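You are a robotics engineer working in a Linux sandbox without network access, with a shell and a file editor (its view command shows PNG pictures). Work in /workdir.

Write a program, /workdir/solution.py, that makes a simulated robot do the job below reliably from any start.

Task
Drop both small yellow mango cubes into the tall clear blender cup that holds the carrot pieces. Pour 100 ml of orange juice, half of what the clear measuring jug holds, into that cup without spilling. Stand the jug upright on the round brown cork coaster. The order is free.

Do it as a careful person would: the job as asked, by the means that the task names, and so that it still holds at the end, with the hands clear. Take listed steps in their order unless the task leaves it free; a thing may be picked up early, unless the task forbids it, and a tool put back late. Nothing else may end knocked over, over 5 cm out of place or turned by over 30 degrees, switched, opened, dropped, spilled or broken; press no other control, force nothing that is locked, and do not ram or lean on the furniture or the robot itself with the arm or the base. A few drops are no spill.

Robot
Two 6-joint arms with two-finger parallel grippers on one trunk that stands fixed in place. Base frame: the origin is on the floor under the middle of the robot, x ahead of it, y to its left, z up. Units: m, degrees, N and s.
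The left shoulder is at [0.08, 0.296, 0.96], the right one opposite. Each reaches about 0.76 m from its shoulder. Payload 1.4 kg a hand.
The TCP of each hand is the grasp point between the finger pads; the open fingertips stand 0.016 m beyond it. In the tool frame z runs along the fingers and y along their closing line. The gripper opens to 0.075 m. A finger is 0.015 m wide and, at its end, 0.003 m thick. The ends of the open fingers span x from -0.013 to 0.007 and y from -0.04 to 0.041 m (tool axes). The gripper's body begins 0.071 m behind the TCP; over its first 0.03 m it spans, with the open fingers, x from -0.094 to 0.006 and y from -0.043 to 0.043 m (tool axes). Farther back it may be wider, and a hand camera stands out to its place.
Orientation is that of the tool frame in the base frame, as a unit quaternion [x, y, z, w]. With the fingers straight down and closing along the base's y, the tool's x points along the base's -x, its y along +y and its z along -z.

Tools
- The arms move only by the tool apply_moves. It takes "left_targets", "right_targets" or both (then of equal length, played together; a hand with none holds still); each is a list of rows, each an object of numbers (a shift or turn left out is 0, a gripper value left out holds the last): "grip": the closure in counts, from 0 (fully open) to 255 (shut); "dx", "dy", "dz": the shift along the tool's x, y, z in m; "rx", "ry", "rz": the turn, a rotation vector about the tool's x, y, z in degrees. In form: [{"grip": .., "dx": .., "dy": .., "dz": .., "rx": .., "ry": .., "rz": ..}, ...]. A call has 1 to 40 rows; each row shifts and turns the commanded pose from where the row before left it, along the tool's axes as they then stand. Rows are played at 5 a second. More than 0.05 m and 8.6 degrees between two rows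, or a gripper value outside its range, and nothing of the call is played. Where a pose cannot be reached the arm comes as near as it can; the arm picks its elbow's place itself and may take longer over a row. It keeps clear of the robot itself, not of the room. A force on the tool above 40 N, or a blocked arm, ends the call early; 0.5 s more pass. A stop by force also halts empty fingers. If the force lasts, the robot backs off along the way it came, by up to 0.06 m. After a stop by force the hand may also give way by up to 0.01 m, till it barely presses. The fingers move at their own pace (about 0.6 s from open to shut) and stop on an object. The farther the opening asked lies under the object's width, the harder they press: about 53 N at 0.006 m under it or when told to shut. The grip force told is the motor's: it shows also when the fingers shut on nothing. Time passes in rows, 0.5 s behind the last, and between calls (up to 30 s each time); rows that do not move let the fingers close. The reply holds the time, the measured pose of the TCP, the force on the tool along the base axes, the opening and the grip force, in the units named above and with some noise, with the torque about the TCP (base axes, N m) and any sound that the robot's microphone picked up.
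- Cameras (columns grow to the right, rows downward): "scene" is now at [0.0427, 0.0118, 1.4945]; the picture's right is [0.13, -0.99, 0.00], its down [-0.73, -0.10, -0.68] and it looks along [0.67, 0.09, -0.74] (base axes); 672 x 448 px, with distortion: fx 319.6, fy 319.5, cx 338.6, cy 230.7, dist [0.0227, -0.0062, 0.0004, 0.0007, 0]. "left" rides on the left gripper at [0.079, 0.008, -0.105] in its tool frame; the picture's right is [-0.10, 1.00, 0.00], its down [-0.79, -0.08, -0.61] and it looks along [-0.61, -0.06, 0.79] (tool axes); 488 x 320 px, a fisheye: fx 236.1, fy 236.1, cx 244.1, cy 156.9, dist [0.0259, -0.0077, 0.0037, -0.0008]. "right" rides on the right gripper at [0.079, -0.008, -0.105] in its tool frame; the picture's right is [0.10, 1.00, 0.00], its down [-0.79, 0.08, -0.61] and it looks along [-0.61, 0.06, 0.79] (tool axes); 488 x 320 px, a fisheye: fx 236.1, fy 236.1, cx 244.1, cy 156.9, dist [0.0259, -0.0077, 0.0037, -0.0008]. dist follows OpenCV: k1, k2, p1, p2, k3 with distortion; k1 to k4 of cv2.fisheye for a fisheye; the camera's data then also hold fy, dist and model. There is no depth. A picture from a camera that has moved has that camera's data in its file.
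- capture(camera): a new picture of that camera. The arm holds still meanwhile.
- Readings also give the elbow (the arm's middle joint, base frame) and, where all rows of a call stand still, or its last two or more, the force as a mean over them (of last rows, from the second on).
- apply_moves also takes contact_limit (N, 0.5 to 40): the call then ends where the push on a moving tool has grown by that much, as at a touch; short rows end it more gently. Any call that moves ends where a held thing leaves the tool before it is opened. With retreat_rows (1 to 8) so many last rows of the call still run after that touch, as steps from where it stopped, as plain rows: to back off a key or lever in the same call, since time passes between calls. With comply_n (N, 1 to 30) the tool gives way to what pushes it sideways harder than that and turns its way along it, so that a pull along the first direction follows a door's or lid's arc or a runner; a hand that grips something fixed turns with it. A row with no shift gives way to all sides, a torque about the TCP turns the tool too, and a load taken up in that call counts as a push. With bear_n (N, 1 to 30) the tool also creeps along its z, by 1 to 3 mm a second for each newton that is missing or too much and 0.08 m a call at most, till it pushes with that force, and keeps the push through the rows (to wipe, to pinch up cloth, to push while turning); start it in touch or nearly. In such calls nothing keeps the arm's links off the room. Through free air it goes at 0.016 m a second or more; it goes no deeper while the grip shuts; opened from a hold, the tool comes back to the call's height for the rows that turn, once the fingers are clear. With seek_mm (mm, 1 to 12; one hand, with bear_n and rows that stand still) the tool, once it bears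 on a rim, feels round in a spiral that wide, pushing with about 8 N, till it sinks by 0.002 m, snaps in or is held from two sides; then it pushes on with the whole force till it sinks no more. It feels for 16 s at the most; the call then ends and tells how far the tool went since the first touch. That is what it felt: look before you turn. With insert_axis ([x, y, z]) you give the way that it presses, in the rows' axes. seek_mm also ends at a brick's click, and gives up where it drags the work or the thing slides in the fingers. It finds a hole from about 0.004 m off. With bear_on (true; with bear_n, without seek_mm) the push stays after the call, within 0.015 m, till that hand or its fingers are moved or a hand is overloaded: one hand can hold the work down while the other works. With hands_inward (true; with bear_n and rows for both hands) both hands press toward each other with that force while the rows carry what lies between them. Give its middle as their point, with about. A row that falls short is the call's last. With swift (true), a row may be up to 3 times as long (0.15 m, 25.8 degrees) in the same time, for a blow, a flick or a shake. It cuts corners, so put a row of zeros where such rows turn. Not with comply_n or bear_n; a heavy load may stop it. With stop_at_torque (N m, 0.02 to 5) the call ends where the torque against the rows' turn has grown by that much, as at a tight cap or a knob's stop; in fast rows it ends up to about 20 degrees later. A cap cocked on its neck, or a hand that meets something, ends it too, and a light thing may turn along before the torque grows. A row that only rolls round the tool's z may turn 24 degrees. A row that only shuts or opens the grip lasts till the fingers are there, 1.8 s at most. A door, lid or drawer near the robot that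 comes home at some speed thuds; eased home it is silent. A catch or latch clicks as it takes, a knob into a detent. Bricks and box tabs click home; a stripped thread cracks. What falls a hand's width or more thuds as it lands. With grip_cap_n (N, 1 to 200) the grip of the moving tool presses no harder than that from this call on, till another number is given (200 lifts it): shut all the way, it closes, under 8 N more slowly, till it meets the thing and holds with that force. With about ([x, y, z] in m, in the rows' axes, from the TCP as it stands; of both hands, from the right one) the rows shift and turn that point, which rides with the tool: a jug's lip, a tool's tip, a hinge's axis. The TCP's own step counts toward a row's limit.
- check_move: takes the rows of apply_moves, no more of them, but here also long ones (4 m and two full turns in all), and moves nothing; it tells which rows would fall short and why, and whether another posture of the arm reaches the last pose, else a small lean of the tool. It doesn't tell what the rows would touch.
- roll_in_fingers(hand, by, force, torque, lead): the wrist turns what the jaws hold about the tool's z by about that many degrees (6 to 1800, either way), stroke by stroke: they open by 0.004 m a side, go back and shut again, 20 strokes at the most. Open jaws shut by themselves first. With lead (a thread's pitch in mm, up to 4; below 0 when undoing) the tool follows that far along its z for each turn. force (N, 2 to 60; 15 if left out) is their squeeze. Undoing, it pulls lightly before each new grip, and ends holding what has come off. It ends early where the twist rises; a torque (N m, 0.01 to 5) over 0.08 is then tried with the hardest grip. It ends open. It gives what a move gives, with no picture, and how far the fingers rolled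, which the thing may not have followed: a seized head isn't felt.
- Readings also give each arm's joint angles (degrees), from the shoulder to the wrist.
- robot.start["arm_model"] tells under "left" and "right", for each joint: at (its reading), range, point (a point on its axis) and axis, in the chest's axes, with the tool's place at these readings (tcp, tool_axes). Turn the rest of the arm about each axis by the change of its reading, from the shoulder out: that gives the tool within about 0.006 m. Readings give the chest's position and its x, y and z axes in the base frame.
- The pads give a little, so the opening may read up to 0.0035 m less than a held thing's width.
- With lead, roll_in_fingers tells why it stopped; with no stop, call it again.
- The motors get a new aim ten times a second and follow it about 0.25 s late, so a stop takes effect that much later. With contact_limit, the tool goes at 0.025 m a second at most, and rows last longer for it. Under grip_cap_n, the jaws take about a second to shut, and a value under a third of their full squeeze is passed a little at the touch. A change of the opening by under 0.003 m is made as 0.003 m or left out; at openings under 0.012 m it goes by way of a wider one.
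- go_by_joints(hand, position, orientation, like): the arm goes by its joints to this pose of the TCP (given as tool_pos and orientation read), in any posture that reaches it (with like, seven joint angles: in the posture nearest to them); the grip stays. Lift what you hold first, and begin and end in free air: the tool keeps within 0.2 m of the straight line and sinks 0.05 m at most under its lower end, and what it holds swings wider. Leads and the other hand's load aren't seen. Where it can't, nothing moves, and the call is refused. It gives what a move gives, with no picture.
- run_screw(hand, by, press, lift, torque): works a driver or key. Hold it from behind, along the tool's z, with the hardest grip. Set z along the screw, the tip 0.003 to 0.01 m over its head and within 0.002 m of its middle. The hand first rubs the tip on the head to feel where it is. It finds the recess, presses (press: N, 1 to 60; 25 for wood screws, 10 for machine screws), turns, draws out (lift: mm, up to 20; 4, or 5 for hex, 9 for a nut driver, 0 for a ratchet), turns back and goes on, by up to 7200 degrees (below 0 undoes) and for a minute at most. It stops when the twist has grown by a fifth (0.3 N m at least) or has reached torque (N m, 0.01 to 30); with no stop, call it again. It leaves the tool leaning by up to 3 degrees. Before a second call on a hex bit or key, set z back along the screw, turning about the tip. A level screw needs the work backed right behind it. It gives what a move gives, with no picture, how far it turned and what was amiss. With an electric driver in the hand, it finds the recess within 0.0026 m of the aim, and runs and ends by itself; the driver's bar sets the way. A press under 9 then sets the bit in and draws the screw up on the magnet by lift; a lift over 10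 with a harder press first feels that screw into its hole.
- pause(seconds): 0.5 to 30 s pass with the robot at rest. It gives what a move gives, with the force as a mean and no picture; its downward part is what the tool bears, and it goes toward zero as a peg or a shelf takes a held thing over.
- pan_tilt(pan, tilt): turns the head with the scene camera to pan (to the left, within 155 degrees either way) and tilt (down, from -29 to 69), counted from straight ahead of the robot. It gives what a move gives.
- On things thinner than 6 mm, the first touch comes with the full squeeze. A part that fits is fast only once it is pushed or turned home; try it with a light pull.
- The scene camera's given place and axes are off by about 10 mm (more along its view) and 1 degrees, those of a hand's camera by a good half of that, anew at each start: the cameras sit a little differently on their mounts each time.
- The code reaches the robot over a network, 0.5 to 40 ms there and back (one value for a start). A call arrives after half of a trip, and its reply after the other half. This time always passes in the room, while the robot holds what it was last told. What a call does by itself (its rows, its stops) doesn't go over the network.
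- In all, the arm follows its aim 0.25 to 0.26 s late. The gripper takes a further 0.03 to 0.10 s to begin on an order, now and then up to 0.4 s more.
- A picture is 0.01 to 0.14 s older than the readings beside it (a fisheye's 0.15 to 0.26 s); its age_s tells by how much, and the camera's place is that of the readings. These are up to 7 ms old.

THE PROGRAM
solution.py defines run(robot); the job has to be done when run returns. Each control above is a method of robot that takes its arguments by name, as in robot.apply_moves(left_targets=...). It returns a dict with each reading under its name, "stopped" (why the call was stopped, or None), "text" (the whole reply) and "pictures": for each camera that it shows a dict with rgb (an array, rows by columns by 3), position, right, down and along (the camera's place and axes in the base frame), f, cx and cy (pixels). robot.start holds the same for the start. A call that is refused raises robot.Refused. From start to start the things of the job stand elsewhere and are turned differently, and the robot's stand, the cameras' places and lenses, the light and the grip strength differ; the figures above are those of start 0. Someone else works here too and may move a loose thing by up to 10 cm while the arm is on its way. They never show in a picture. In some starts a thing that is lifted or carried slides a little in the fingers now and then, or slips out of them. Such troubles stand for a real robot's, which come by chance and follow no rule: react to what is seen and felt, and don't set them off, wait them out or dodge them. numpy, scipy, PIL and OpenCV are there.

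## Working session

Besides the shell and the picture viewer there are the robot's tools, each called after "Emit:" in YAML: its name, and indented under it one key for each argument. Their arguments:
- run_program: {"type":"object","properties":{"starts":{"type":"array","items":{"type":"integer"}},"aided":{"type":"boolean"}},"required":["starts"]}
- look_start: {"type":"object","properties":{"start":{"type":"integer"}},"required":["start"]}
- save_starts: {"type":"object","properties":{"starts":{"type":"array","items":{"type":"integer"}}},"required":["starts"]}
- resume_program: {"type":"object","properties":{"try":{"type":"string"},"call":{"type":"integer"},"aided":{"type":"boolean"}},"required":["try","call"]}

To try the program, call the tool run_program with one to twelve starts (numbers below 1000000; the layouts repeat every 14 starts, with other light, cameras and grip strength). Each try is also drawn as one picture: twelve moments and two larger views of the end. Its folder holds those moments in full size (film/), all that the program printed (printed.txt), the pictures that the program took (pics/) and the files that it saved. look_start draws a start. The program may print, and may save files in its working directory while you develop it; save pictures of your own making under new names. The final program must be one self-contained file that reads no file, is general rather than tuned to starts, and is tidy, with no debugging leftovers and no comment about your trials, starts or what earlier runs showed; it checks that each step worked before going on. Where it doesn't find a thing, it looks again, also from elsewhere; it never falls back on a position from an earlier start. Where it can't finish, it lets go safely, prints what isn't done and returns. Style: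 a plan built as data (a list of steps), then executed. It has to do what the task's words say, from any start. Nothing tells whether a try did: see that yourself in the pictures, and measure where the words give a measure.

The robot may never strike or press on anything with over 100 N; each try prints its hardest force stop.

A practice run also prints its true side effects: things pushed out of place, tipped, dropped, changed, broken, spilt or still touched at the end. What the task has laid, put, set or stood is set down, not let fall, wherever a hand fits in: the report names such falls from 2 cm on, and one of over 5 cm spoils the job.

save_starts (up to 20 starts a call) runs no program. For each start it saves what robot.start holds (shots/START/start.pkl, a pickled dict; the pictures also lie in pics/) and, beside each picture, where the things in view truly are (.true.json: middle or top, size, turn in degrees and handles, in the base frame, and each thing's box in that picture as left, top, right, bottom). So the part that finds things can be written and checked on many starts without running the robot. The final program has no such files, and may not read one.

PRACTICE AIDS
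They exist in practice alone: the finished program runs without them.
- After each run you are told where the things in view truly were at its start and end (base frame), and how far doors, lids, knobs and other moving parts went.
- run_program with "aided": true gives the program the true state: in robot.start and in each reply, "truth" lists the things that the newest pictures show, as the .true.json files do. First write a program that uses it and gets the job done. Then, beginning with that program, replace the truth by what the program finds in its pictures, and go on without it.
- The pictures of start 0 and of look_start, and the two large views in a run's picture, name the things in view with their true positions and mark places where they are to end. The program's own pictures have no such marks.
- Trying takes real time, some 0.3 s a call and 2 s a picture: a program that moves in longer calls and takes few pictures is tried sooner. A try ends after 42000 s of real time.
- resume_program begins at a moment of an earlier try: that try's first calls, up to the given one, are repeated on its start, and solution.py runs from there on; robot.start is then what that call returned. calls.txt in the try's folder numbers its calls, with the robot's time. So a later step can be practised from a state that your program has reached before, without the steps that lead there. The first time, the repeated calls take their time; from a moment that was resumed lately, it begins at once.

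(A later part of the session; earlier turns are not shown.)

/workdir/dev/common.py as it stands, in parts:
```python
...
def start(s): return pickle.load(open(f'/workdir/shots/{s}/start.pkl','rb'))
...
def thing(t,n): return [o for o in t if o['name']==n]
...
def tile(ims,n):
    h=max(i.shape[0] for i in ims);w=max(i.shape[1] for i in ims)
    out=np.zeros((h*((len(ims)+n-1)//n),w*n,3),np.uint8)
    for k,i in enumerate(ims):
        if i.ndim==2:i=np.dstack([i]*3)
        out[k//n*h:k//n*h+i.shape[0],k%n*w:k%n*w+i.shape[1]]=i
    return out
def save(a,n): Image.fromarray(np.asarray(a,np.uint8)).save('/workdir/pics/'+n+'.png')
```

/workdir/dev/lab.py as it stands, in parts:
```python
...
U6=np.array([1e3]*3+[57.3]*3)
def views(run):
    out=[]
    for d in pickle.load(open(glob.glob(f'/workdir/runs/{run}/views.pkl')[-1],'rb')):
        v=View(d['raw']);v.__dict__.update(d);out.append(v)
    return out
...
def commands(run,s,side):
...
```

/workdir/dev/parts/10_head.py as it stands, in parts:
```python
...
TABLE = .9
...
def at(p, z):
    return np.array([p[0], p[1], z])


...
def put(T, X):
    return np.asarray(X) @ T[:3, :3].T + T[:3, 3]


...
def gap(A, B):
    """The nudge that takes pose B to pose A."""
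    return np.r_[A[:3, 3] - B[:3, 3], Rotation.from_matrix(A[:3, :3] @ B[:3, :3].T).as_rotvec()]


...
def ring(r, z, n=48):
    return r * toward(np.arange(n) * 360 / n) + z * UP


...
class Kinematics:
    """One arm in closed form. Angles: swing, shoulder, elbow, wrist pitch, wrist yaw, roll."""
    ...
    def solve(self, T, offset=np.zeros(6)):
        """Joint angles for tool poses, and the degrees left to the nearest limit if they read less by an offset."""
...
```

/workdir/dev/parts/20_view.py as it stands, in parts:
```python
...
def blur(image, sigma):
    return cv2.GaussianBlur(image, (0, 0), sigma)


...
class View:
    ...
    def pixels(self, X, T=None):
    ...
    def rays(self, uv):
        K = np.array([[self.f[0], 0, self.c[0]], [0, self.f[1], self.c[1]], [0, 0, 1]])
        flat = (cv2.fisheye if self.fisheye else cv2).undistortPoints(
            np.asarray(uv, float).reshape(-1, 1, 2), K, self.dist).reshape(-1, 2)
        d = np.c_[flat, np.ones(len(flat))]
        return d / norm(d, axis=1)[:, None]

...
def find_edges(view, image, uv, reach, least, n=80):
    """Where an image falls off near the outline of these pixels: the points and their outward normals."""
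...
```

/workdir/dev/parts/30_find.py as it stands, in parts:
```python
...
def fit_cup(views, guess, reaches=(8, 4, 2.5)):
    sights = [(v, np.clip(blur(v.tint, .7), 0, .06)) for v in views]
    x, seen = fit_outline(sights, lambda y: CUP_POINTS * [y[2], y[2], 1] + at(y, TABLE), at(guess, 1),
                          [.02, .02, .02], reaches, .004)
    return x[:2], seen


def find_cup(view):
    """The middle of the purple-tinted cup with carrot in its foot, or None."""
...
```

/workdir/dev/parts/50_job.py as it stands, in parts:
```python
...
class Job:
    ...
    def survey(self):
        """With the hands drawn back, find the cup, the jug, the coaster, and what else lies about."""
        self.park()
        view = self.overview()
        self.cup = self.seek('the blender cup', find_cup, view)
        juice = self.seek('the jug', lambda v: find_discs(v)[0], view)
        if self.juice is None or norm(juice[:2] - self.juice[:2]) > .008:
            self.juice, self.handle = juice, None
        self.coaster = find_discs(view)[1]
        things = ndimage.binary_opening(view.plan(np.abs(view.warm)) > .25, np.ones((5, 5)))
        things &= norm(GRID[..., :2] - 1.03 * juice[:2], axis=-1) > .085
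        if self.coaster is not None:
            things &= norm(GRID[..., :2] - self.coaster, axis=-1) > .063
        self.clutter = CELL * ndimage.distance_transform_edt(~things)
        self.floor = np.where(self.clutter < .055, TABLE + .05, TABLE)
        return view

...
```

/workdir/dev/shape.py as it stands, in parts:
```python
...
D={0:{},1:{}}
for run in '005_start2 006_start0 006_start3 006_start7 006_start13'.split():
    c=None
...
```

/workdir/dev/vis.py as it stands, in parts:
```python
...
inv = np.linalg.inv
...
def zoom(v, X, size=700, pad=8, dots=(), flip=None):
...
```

```bash
cd /workdir/runs; for s in 1 9 11; do echo == $s; grep -E "^RES|^  #" 007_start$s/out.txt | sed 's/the fingers did not get the mango cube/MISS/'; done
```

```text
== 1
RES ok off ridge 90 pitch 56 w 0.021 0.021 F 5.8 hand [ 0.2 -0.3 -0.1] cube [ 2. -1.  0.] 1 0 0 1
RES ok off ridge 89 pitch 56 w 0.0193 0.0193 F 2.6 hand [ 0.5 -0.8  0.2] cube [ 2. -1.  1.] 2 0 0 2
RES ok off ridge 67 pitch 60 w 0.0227 0.0227 F 1.9 hand [ 0.4  0.1 -2.6] cube [1. 0. 1.] -14 0 0 1
  #73 stopped in row 2 (right hand): the held thing left the tool; the commanded pose is now the measured one []
RES stopped in row 2 (right hand): the held thing left the tool; the commanded pose is now the measured one off ridge 32 pitch 58 w 0.0042 0.0042 F 0 hand [-0.5 -1.6  4.8] cube [-19.   9.   0.] -279 0 0 0
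RES ok off ridge 16 pitch 60 w 0.016 0.0162 F 1.3 hand [-0.6 -0.5  1.2] cube [-1. -2.  1.] 17 0 0 0
RES ok off ridge -5 pitch 62 w 0.0176 0.0176 F 6.9 hand [ 0.5 -0.9 -1.5] cube [ 1. -2.  6.] -4 0 0 1
RES ok off ridge 4 pitch 52 w 0.0196 0.0196 F 5.6 hand [ 0.2  0.2 -1.3] cube [ 1. -2.  1.] 0 0 0 0
RES ok off ridge 4 pitch 52 w 0.0193 0.0193 F 3.7 hand [-0.3  0.2  1. ] cube [-1.  2.  1.] 0 0 0 0
RES ok off ridge -16 pitch 54 w 0.0199 0.0199 F 3.3 hand [-0.9  0.3  6.2] cube [-1.  0.  5.] -10 0 0 1
RES MISS off ridge 29 pitch 50 w 0 0.0 F 6.3 hand [ 0.3 -0.3 -0.6] cube [17.  7.  0.] 26 0 0 0
RES ok off ridge 113 pitch 44 w 0.0193 0.0193 F 4.9 hand [0.7 0.6 1.6] cube [ 0. -3.  0.] 12 0 1 1
RES ok off ridge 100 pitch 44 w 0.0196 0.0196 F 2 hand [ 0.1 -1.1  2. ] cube [-1. -1.  0.] 0 0 0 0
== 9
RES ok off ridge 90 pitch 54 w 0.0137 0.0134 F 3.5 hand [ 0.6 -1.1 -6.8] cube [ 3. -1.  0.] 0 0 0 4
  #31 None ["right hand out of reach, approached as far as the arm can: row 1 (row 1: the arm can't take that pose from this posture; short by 0.0 m and 3.0 degrees)"]
RES TROUBLE the right arm fell short
RES ok off ridge -5 pitch 46 w 0.0218 0.0218 F 4.2 hand [ 0.8 -2.1  0.2] cube [-3. -5.  0.] 2 0 0 4
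RES MISS off ridge 73 pitch 58 w 0 0.0 F 18.9 hand [5.1 0.8 0.9] cube [15.  6.  0.] 11 0 0 0
  #81 stopped in row 5 (right hand): the held thing left the tool; the commanded pose is now the measured one []
RES stopped in row 5 (right hand): the held thing left the tool; the commanded pose is now the measured one off ridge 27 pitch 56 w 0.0208 0.0048 F 1.7 hand [ 5.  -3.1  0.1] cube [11. -6.  0.] 19 0 0 0
RES ok off ridge 19 pitch 54 w 0.021 0.021 F 4.5 hand [-1.5  0.3  1. ] cube [ 0. -1.  0.] 13 0 0 1
RES ok off ridge -4 pitch 54 w 0.0199 0.0199 F 3.3 hand [-0.5  0.3 -0.7] cube [ 0. -1.  0.] 1 0 0 0
RES ok off ridge -27 pitch 54 w 0.0199 0.0199 F 5.6 hand [ 1.8  1.2 -2. ] cube [7. 0. 1.] -25 0 1 0
RES ok off ridge -2 pitch 54 w 0.0193 0.0193 F 2.9 hand [-1.6  1.2  7. ] cube [-1.  0.  1.] -1 0 0 0
RES MISS off ridge 54 pitch 46 w 0 0.0 F 18.4 hand [-0.5  0.5 -1.3] cube [ 13.  46. -21.] 1 0 0 0
RES the mango cube is not where it seemed to be off ridge 49 pitch 46 w 0 0.0563 F 18.4 hand [-0.5  0.5 -1.3] cube [ 13.  46. -21.] 1 0 0 0
RES MISS off ridge 43 pitch 46 w 0 0.0 F 9.3 hand [ -5.7  -3.7 -10.5] cube [ 8. 17.  0.] -7 0 0 0
RES MISS off ridge 55 pitch 44 w 0 0.0 F 21.1 hand [ 1.1  0.6 -7.2] cube [ 8. 20.  0.] 359 0 0 0
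== 11
RES ok off ridge 2 pitch 54 w 0.0205 0.0205 F 3.5 hand [-2.1 -0.3  2.4] cube [ 0. -1.  0.] 2 0 0 0
RES ok off ridge 6 pitch 52 w 0.0201 0.0189 F 21.8 hand [-0.1  0.3  0.1] cube [-1.  2.  0.] -1 0 0 1
RES ok off ridge -23 pitch 54 w 0.0205 0.0205 F 2.9 hand [-0.1 -1.5 -0.1] cube [0. 1. 1.] 340 0 1 1
RES ok off ridge 22 pitch 54 w 0.0177 0.0177 F 2.5 hand [ 0.3 -0.2  6.9] cube [ 0. -1.  0.] -341 0 0 0
RES ok off ridge 18 pitch 52 w 0.0195 0.0195 F 3.4 hand [-0.7  0.1 -4.6] cube [-1. -1.  1.] 12 0 1 1
RES ok off ridge 1 pitch 52 w 0.0198 0.0198 F 2.2 hand [-0.6  1.4 -2.4] cube [-1.  2.  0.] -1 0 0 0
RES ok off ridge 0 pitch 62 w 0.0198 0.0198 F 6.5 hand [-0.1 -0.5 -1.2] cube [0. 0. 1.] 0 0 0 1
RES ok off ridge 0 pitch 62 w 0.0177 0.0164 F 21.8 hand [0.  0.6 4.7] cube [0. 3. 1.] -1 0 0 1
RES ok off ridge -14 pitch 62 w 0.0164 0.0164 F 5.9 hand [-0.3 -1.7  5.4] cube [-2. -1.  1.] -16 0 0 0
RES ok off ridge 31 pitch 62 w 0.0167 0.0167 F 7.3 hand [ 0.1  0.6 -5.2] cube [-1. -2.  1.] 29 0 0 1
  #174 stopped in row 5 (right hand): the held thing left the tool; the commanded pose is now the measured one []
RES stopped in row 5 (right hand): the held thing left the tool; the commanded pose is now the measured one off ridge 117 pitch 56 w 0.0192 0.0 F 1.9 hand [0.4 0.1 0.4] cube [ 1. -2.  0.] 15 0 0 0
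RES ok off ridge 100 pitch 56 w 0.0205 0.0205 F 3.6 hand [-1.  -0.2 -1.3] cube [-1. -1.  2.] 0 0 0 6
```

```bash
cd /workdir/dev; cat > t.py <<'E'
from lab import *
np.set_printoptions(precision=1,floatmode='fixed',sign=' ')
O=commands('007_start9',9,'right');p=O[0]
print(np.degrees(Kinematics(start(9),'right').crook))
for o in O[1:]:
    c=o[0]
    if 24<c['n']<45: print(c['n'],c['at'][-3][:4],len(o[1]),'first',o[1][0],'cmd',o[1][-1],'lag',o[1][-1]-o[2])
    p=o
for s in 1,9,11:
    O=commands(f'007_start{s}',s,'right');print(s,sorted(round(c['right_joint angles'][3]) for c,*_ in O)[:10])
print([k for k in start(9)])
E
python t.py
```

```text
-13.769213302691902
25 pick 2 first [ -5.6  52.8  37.1  59.4  24.3 -38.5] cmd [ -5.6  52.8  37.1  59.4  24.3 -38.5] lag [-0.0 -0.0 -0.0  0.6  0.0 -0.2]
26 pick 7 first [ -5.7  52.6  36.7  59.8  24.5 -38.5] cmd [ -7.5  49.9  31.6  66.0  27.1 -39.3] lag [-0.2 -0.6  1.5 -0.5  0.5 -0.3]
27 sett 8 first [ -7.4  50.0  32.1  65.6  27.0 -39.3] cmd [ -5.6  52.9  36.3  60.0  24.3 -38.5] lag [ 0.2  0.6 -0.3  0.2 -0.5  0.3]
28 sett 4 first [ -5.6  53.0  36.5  59.9  24.3 -38.4] cmd [ -5.5  53.6  37.1  59.3  24.3 -38.0] lag [ 0.3  0.5  0.6 -0.2 -0.4  0.2]
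29 sett 3 first [ -5.5  53.6  37.4  59.2  24.3 -38.0] cmd [ -5.4  53.6  38.1  58.9  24.4 -38.0] lag [ 0.3  0.9  0.6  0.5 -0.4  0.0]
30 sett 3 first [ -5.4  53.7  38.1  59.1  24.4 -38.0] cmd [ -5.4  54.0  38.2  59.5  24.4 -38.1] lag [ 0.3  1.1  1.0  0.8 -0.3  0.1]
31 <mod 2 first [ -5.4  54.0  38.2  59.5  24.4 -38.1] cmd [ -5.4  54.0  38.2  59.5  24.4 -38.1] lag [ 0.4  1.1  1.1  0.9 -0.3  0.1]
32 trav 8 first [ -5.1  52.6  39.8  58.7  23.2 -35.8] cmd [-0.6 45.3 33.5 71.0  0.3  0.9] lag [  0.1   7.8 -17.3  11.7  -0.2  -0.1]
34 trav 11 first [-0.1 43.7 37.0 68.7 -1.1  3.0] cmd [ 10.0  53.6  33.5  66.7 -42.8  56.9] lag [ -0.1   7.6 -14.3  10.6   0.1   0.1]
35 sett 5 first [  9.8  53.9  33.4  66.7 -42.4  56.9] cmd [  8.3  56.4  32.1  67.0 -38.9  56.8] lag [ -0.4   7.5 -14.0  10.4   0.8   0.1]
36 sett 4 first [  8.2  56.8  31.8  67.5 -38.8  56.7] cmd [  7.6  59.4  29.5  70.0 -38.5  56.4] lag [ -0.5   7.6 -14.0  10.5   0.9  -0.2]
37 sett 3 first [  7.6  59.4  29.5  70.0 -38.5  56.3] cmd [  7.4  59.4  29.5  70.0 -38.4  56.1] lag [ -0.6   7.4 -13.8  10.3   1.2  -0.4]
38 sett 3 first [  7.4  59.4  29.5  70.0 -38.3  56.0] cmd [  7.3  59.4  29.5  70.0 -38.1  55.8] lag [ -0.7   7.4 -13.8  10.3   1.4  -0.7]
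40 sett 5 first [  7.2  59.5  30.1  69.5 -38.0  55.8] cmd [  6.6  59.7  34.9  65.2 -36.9  55.7] lag [-0.9  8.0 -9.9  8.4  1.7 -0.1]
41 sett 3 first [  6.6  59.7  34.9  65.2 -36.8  55.7] cmd [  6.3  59.6  35.0  65.2 -36.4  55.9] lag [ -1.1   8.1 -10.0   8.8   2.0  -0.2]
42 sett 3 first [  6.3  59.6  35.0  65.2 -36.3  55.9] cmd [  6.1  59.6  35.0  65.2 -36.1  55.9] lag [-1.1  7.4 -8.7  8.2  1.8 -0.1]
43 sett 3 first [  6.1  59.6  35.0  65.2 -36.1  55.9] cmd [  6.1  59.6  35.0  65.2 -36.2  56.0] lag [-1.1  7.4 -8.6  8.1  1.8 -0.1]
44 pick 2 first [  6.1  59.6  35.0  65.2 -36.2  56.0] cmd [  6.1  59.6  35.0  65.2 -36.2  56.0] lag [-0.9  7.6 -9.1  8.8  1.8  0.2]
1 [31, 31, 31, 32, 32, 32, 32, 32, 32, 32]
9 [27, 28, 29, 29, 30, 31, 32, 32, 32, 32]
11 [31, 32, 32, 32, 32, 32, 33, 33, 33, 34]
['stopped', 'text', 'clock', 'left_tool_pos', 'left_orientation', 'left_force', 'left_wrist_torque', 'left_opening', 'left_finger_force', 'left_joint angles', 'left_elbow', 'right_tool_pos', 'right_orientation', 'right_force', 'right_wrist_torque', 'right_opening', 'right_finger_force', 'right_joint angles', 'right_elbow', 'chest position', 'chest axes', 'head pan, tilt', 'pictures', 'arm_model']
```

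```bash
cd /workdir/dev; grep -rh "out of reach" ../runs/*/out.txt ../runs/*/printed.txt | cut -c1-330 | head -5; cat > t.py <<'E'
from lab import *
np.set_printoptions(precision=1,floatmode='fixed',sign=' ')
O=commands('007_start9',9,'right');k=Kinematics(start(9),'right')
for o in O:
    c=o[0]
    if c['n'] in(29,30,31): print(gap(o[3],o[4])*U6,c['right_force'],c['right_opening'],c['clock']);F=o[4]@inv(o[3])
    if 31<c['n']<40: print(c['n'],np.degrees(k.solve(F@o[3])[0])-o[2])
E
python t.py
```

```text
  #31 None ["right hand out of reach, approached as far as the arm can: row 1 (row 1: the arm can't take that pose from this posture; short by 0.0 m and 3.0 degrees)"]
left hand out of reach, approached as far as the arm can: row 1 (row 1: joint 4 at its end (1 is at the shoulder); short by 0.027 m and 0.0 degrees)
head pan, tilt: [13.1, 55.7] dict_keys(['stopped', 'text', 'clock', 'left_tool_pos', 'left_orientation', 'left_force', 'left_wrist_torque', 'left_opening', 'left_finger_force', 'left_joint angles', 'left_elbow', 'left hand out of reach, approached as far as the arm can', 'right_tool_pos', 'right_orientation', 'right_force', 'rig
left hand out of reach, approached as far as the arm can: row 1 (row 1: joint 4 at its end (1 is at the shoulder); short by 0.03 m and 0.0 degrees)
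head pan, tilt: [15.3, 55.7] dict_keys(['stopped', 'text', 'clock', 'left_tool_pos', 'left_orientation', 'left_force', 'left_wrist_torque', 'left_opening', 'left_finger_force', 'left_joint angles', 'left_elbow', 'left hand out of reach, approached as far as the arm can', 'right_tool_pos', 'right_orientation', 'right_force', 'rig
[ -3.6   2.6 -13.1  -0.1   2.0   0.1] [7.4, -1.6, 4.9] 0.0134 39.5
[ -6.1   2.9 -17.6   0.0   2.9   0.1] [9.3, -2.5, 7.1] 0.0137 40.7
[ -6.9   3.6 -18.8   0.1   3.2   0.2] [3.4, -0.3, 2.3] 0.0561 42.6
32 [ -0.3   5.1 -15.2   9.2  -0.1  -0.3]
34 [ -0.4   5.5 -13.4   8.3  -0.3  -0.5]
35 [ -0.7   5.8 -14.0   8.6   0.5  -0.4]
36 [ -0.8   6.2 -14.7   9.1   0.6  -0.7]
37 [ -1.0   6.1 -14.6   9.0   0.8  -0.9]
38 [ -1.1   6.1 -14.6   9.0   1.0  -1.1]
```

```bash
cd /workdir/dev; cat > t.py <<'E'
from lab import *
np.set_printoptions(precision=1,floatmode='fixed',sign=' ')
O=commands('007_start9',9,'right');k=Kinematics(start(9),'right')
for o in O:
    c=o[0]
    if c['n']==31: T31,M31=o[3],o[4];print(c['text'][-700:]);print(c['kw'])
    if 24<c['n']<33: print(c['n'],c['right_tool_pos'],c['right_joint angles'],o[3][:3,3]*1e3,c['clock'])
    if 31<c['n']<40: C=o[4]@inv(o[3])@T31;print(c['n'],gap(C,T31)*U6,gap(C,M31)*U6)
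E
python t.py
```

```text
25 [0.6301, -0.3121, 0.9598] [-5.6, 52.9, 0.0, 36.9, 59.0, 65.6, -38.4] [ 628.0 -312.1  959.3] 32.9
26 [0.6164, -0.3209, 1.011] [-7.3, 50.6, 0.0, 29.9, 66.7, 63.3, -39.1] [ 614.6 -321.9 1009.2] 34.9
27 [0.6275, -0.3132, 0.9652] [-5.9, 52.5, 0.0, 36.3, 60.1, 65.1, -38.9] [ 627.8 -312.1  961.2] 37.0
28 [0.6291, -0.3123, 0.9592] [-5.7, 53.1, 0.0, 36.6, 59.4, 65.3, -38.1] [ 628.0 -310.5  951.0] 38.3
29 [0.6303, -0.3123, 0.9593] [-5.7, 52.7, 0.0, 37.6, 58.4, 65.3, -38.0] [ 626.7 -309.7  946.2] 39.5
30 [0.6303, -0.3119, 0.959] [-5.7, 52.8, 0.0, 37.3, 58.6, 65.3, -38.1] [ 624.2 -309.0  941.4] 40.7
819, 1.221]
right_tool_pos: [0.6311, -0.3126, 0.9602]
right_orientation: [-0.318, 0.886, 0.092, 0.323]
right_force: [3.4, -0.3, 2.3]
right_mean force: [3.75, -0.62, 1.23]
right_wrist_torque: [0.04, 0.03, 0.03]
right_opening: 0.0561
right_finger_force: 0.2
right_joint angles: [-5.8, 52.7, 0.0, 37.4, 58.4, 65.2, -38.2]
right_elbow: [0.2891, -0.323, 1.1199]
right hand out of reach, approached as far as the arm can: row 1 (row 1: the arm can't take that pose from this posture; short by 0.0 m and 3.0 degrees)
right joints allow a turn about the tool's z of: [30.0, -80.0]
chest position: [0.0, -0.0, 0.9601]
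chest axes: [[1.0, 0.0, 0.0], [0.0, 1.0, 0.0], [0.0, 0.0, 1.0]]
head pan, tilt: [0.1, 47.9]
{'right_targets': [{'grip': 65}, {'dz': 0.0}], 'grip_cap_n': 200}
31 [0.6311, -0.3126, 0.9602] [-5.8, 52.7, 0.0, 37.4, 58.4, 65.2, -38.2] [ 624.2 -309.0  941.4] 42.6
32 [0.5754, -0.3038, 1.0105] [-0.7, 37.4, 0.0, 50.8, 59.3, 89.5, 1.0] [ 578.9 -303.4 1022.0] 44.8
32 [-0.3 -0.2 -9.7  0.2 -2.3 -0.1] [ -7.2   3.4 -28.5   0.3   0.9   0.1]
34 [ 0.8  0.2  4.0  0.5 -3.8  0.0] [ -6.1   3.8 -14.8   0.6  -0.6   0.2]
35 [ 0.3  1.4  6.1 -0.2 -3.9  0.1] [ -6.5   5.1 -12.7  -0.2  -0.7   0.2]
36 [ 1.1  2.5  7.5 -0.2 -4.2 -0.0] [ -5.8   6.2 -11.4  -0.2  -1.0   0.1]
37 [ 1.3  3.3  7.7 -0.4 -4.3 -0.1] [ -5.5   6.9 -11.1  -0.3  -1.2  -0.0]
38 [ 1.4  4.0  8.0 -0.5 -4.5 -0.3] [ -5.4   7.6 -10.8  -0.4  -1.3  -0.1]
```

```bash
cd /workdir/dev; cat > cupcal.py <<'E'
from lab import *
Z=np.array([.001,.008,.025,.06,.11,.165,.19]);R0=np.array([.02,.027,.032,.037,.041,.0445,.044])
def shape(r,p,top=0): return np.concatenate([ring(a,z) for a,z in zip(r,Z+top*(Z>.18))])+at(p,TABLE)
G=[]
for run in '005_start2 006_start0 006_start3 006_start7 006_start13'.split():
    V=views(run);S=[v for v in V if v.tag=='survey'][0];t=np.array(thing(S.truth,'blender cup')[0]['centre'][:2]);vs=[S]
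    for v in V:
        if v.fisheye and v.ties and v.call<90 and all(norm(v.T[:3,3]-w.T[:3,3])>.03 for w in vs) and fit_cup([v],t,(14,6,3))[1]>.18: vs.append(v)
    G.append((vs,t,find_cup(S)))
x=np.r_[R0,0,np.concatenate([g[1] for g in G])];n=len(R0)+1
for reach in 10,6,4,3:
    E=[(i,v,*find_edges(v,np.clip(blur(v.tint,.7),0,.06),v.pixels(shape(x,x[n+2*i:],x[n-1])),reach if v.fisheye else 3,.004)) for i,g in enumerate(G) for v in g[0]]
    def res(x,i,v,e,N): return (v.pixels(shape(x,x[n+2*i:],x[n-1]))@N.T).max(0)-(e*N).sum(1)
    f=least_squares(lambda x:np.concatenate([res(x,*q) for q in E if q[1].fisheye]),x,loss='cauchy',f_scale=reach/5,x_scale=.001);x=f.x
print(x[:n]*1e3)
ims=[]
for i,g in enumerate(G):
    p=x[n+2*i:n+2+2*i];print(len(g[0]),(p-g[1])*1e3,(g[2]-p)*1e3)
for i,v,e,N in E:
    if not v.fisheye or v.tag=='cup' or i==0 and v.call==16:
        X=shape(x,x[n+2*i:],x[n-1]);far=norm(X.mean(0)-v.T[:3,3]);P=put(v.T,v.rays(e)*far)
        ims.append(zoom(v,np.r_[P,X[-48:]],380,6,[P,X[::2]]))
save(tile(ims,6),'z')
E
python cupcal.py
```

```text
[26.2 28.2 32.7 38.8 36.5 40.8 39.8  1.4]
11 [0.1 4. ] [-8.4 -1.3]
8 [-1.3  5.7] [-4.9 -0.8]
8 [-3.3 -0.4] [-5.5  1.4]
9 [1.  0.7] [-3.8 -1.9]
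6 [-4.   4.4] [-3.1  0.1]
```

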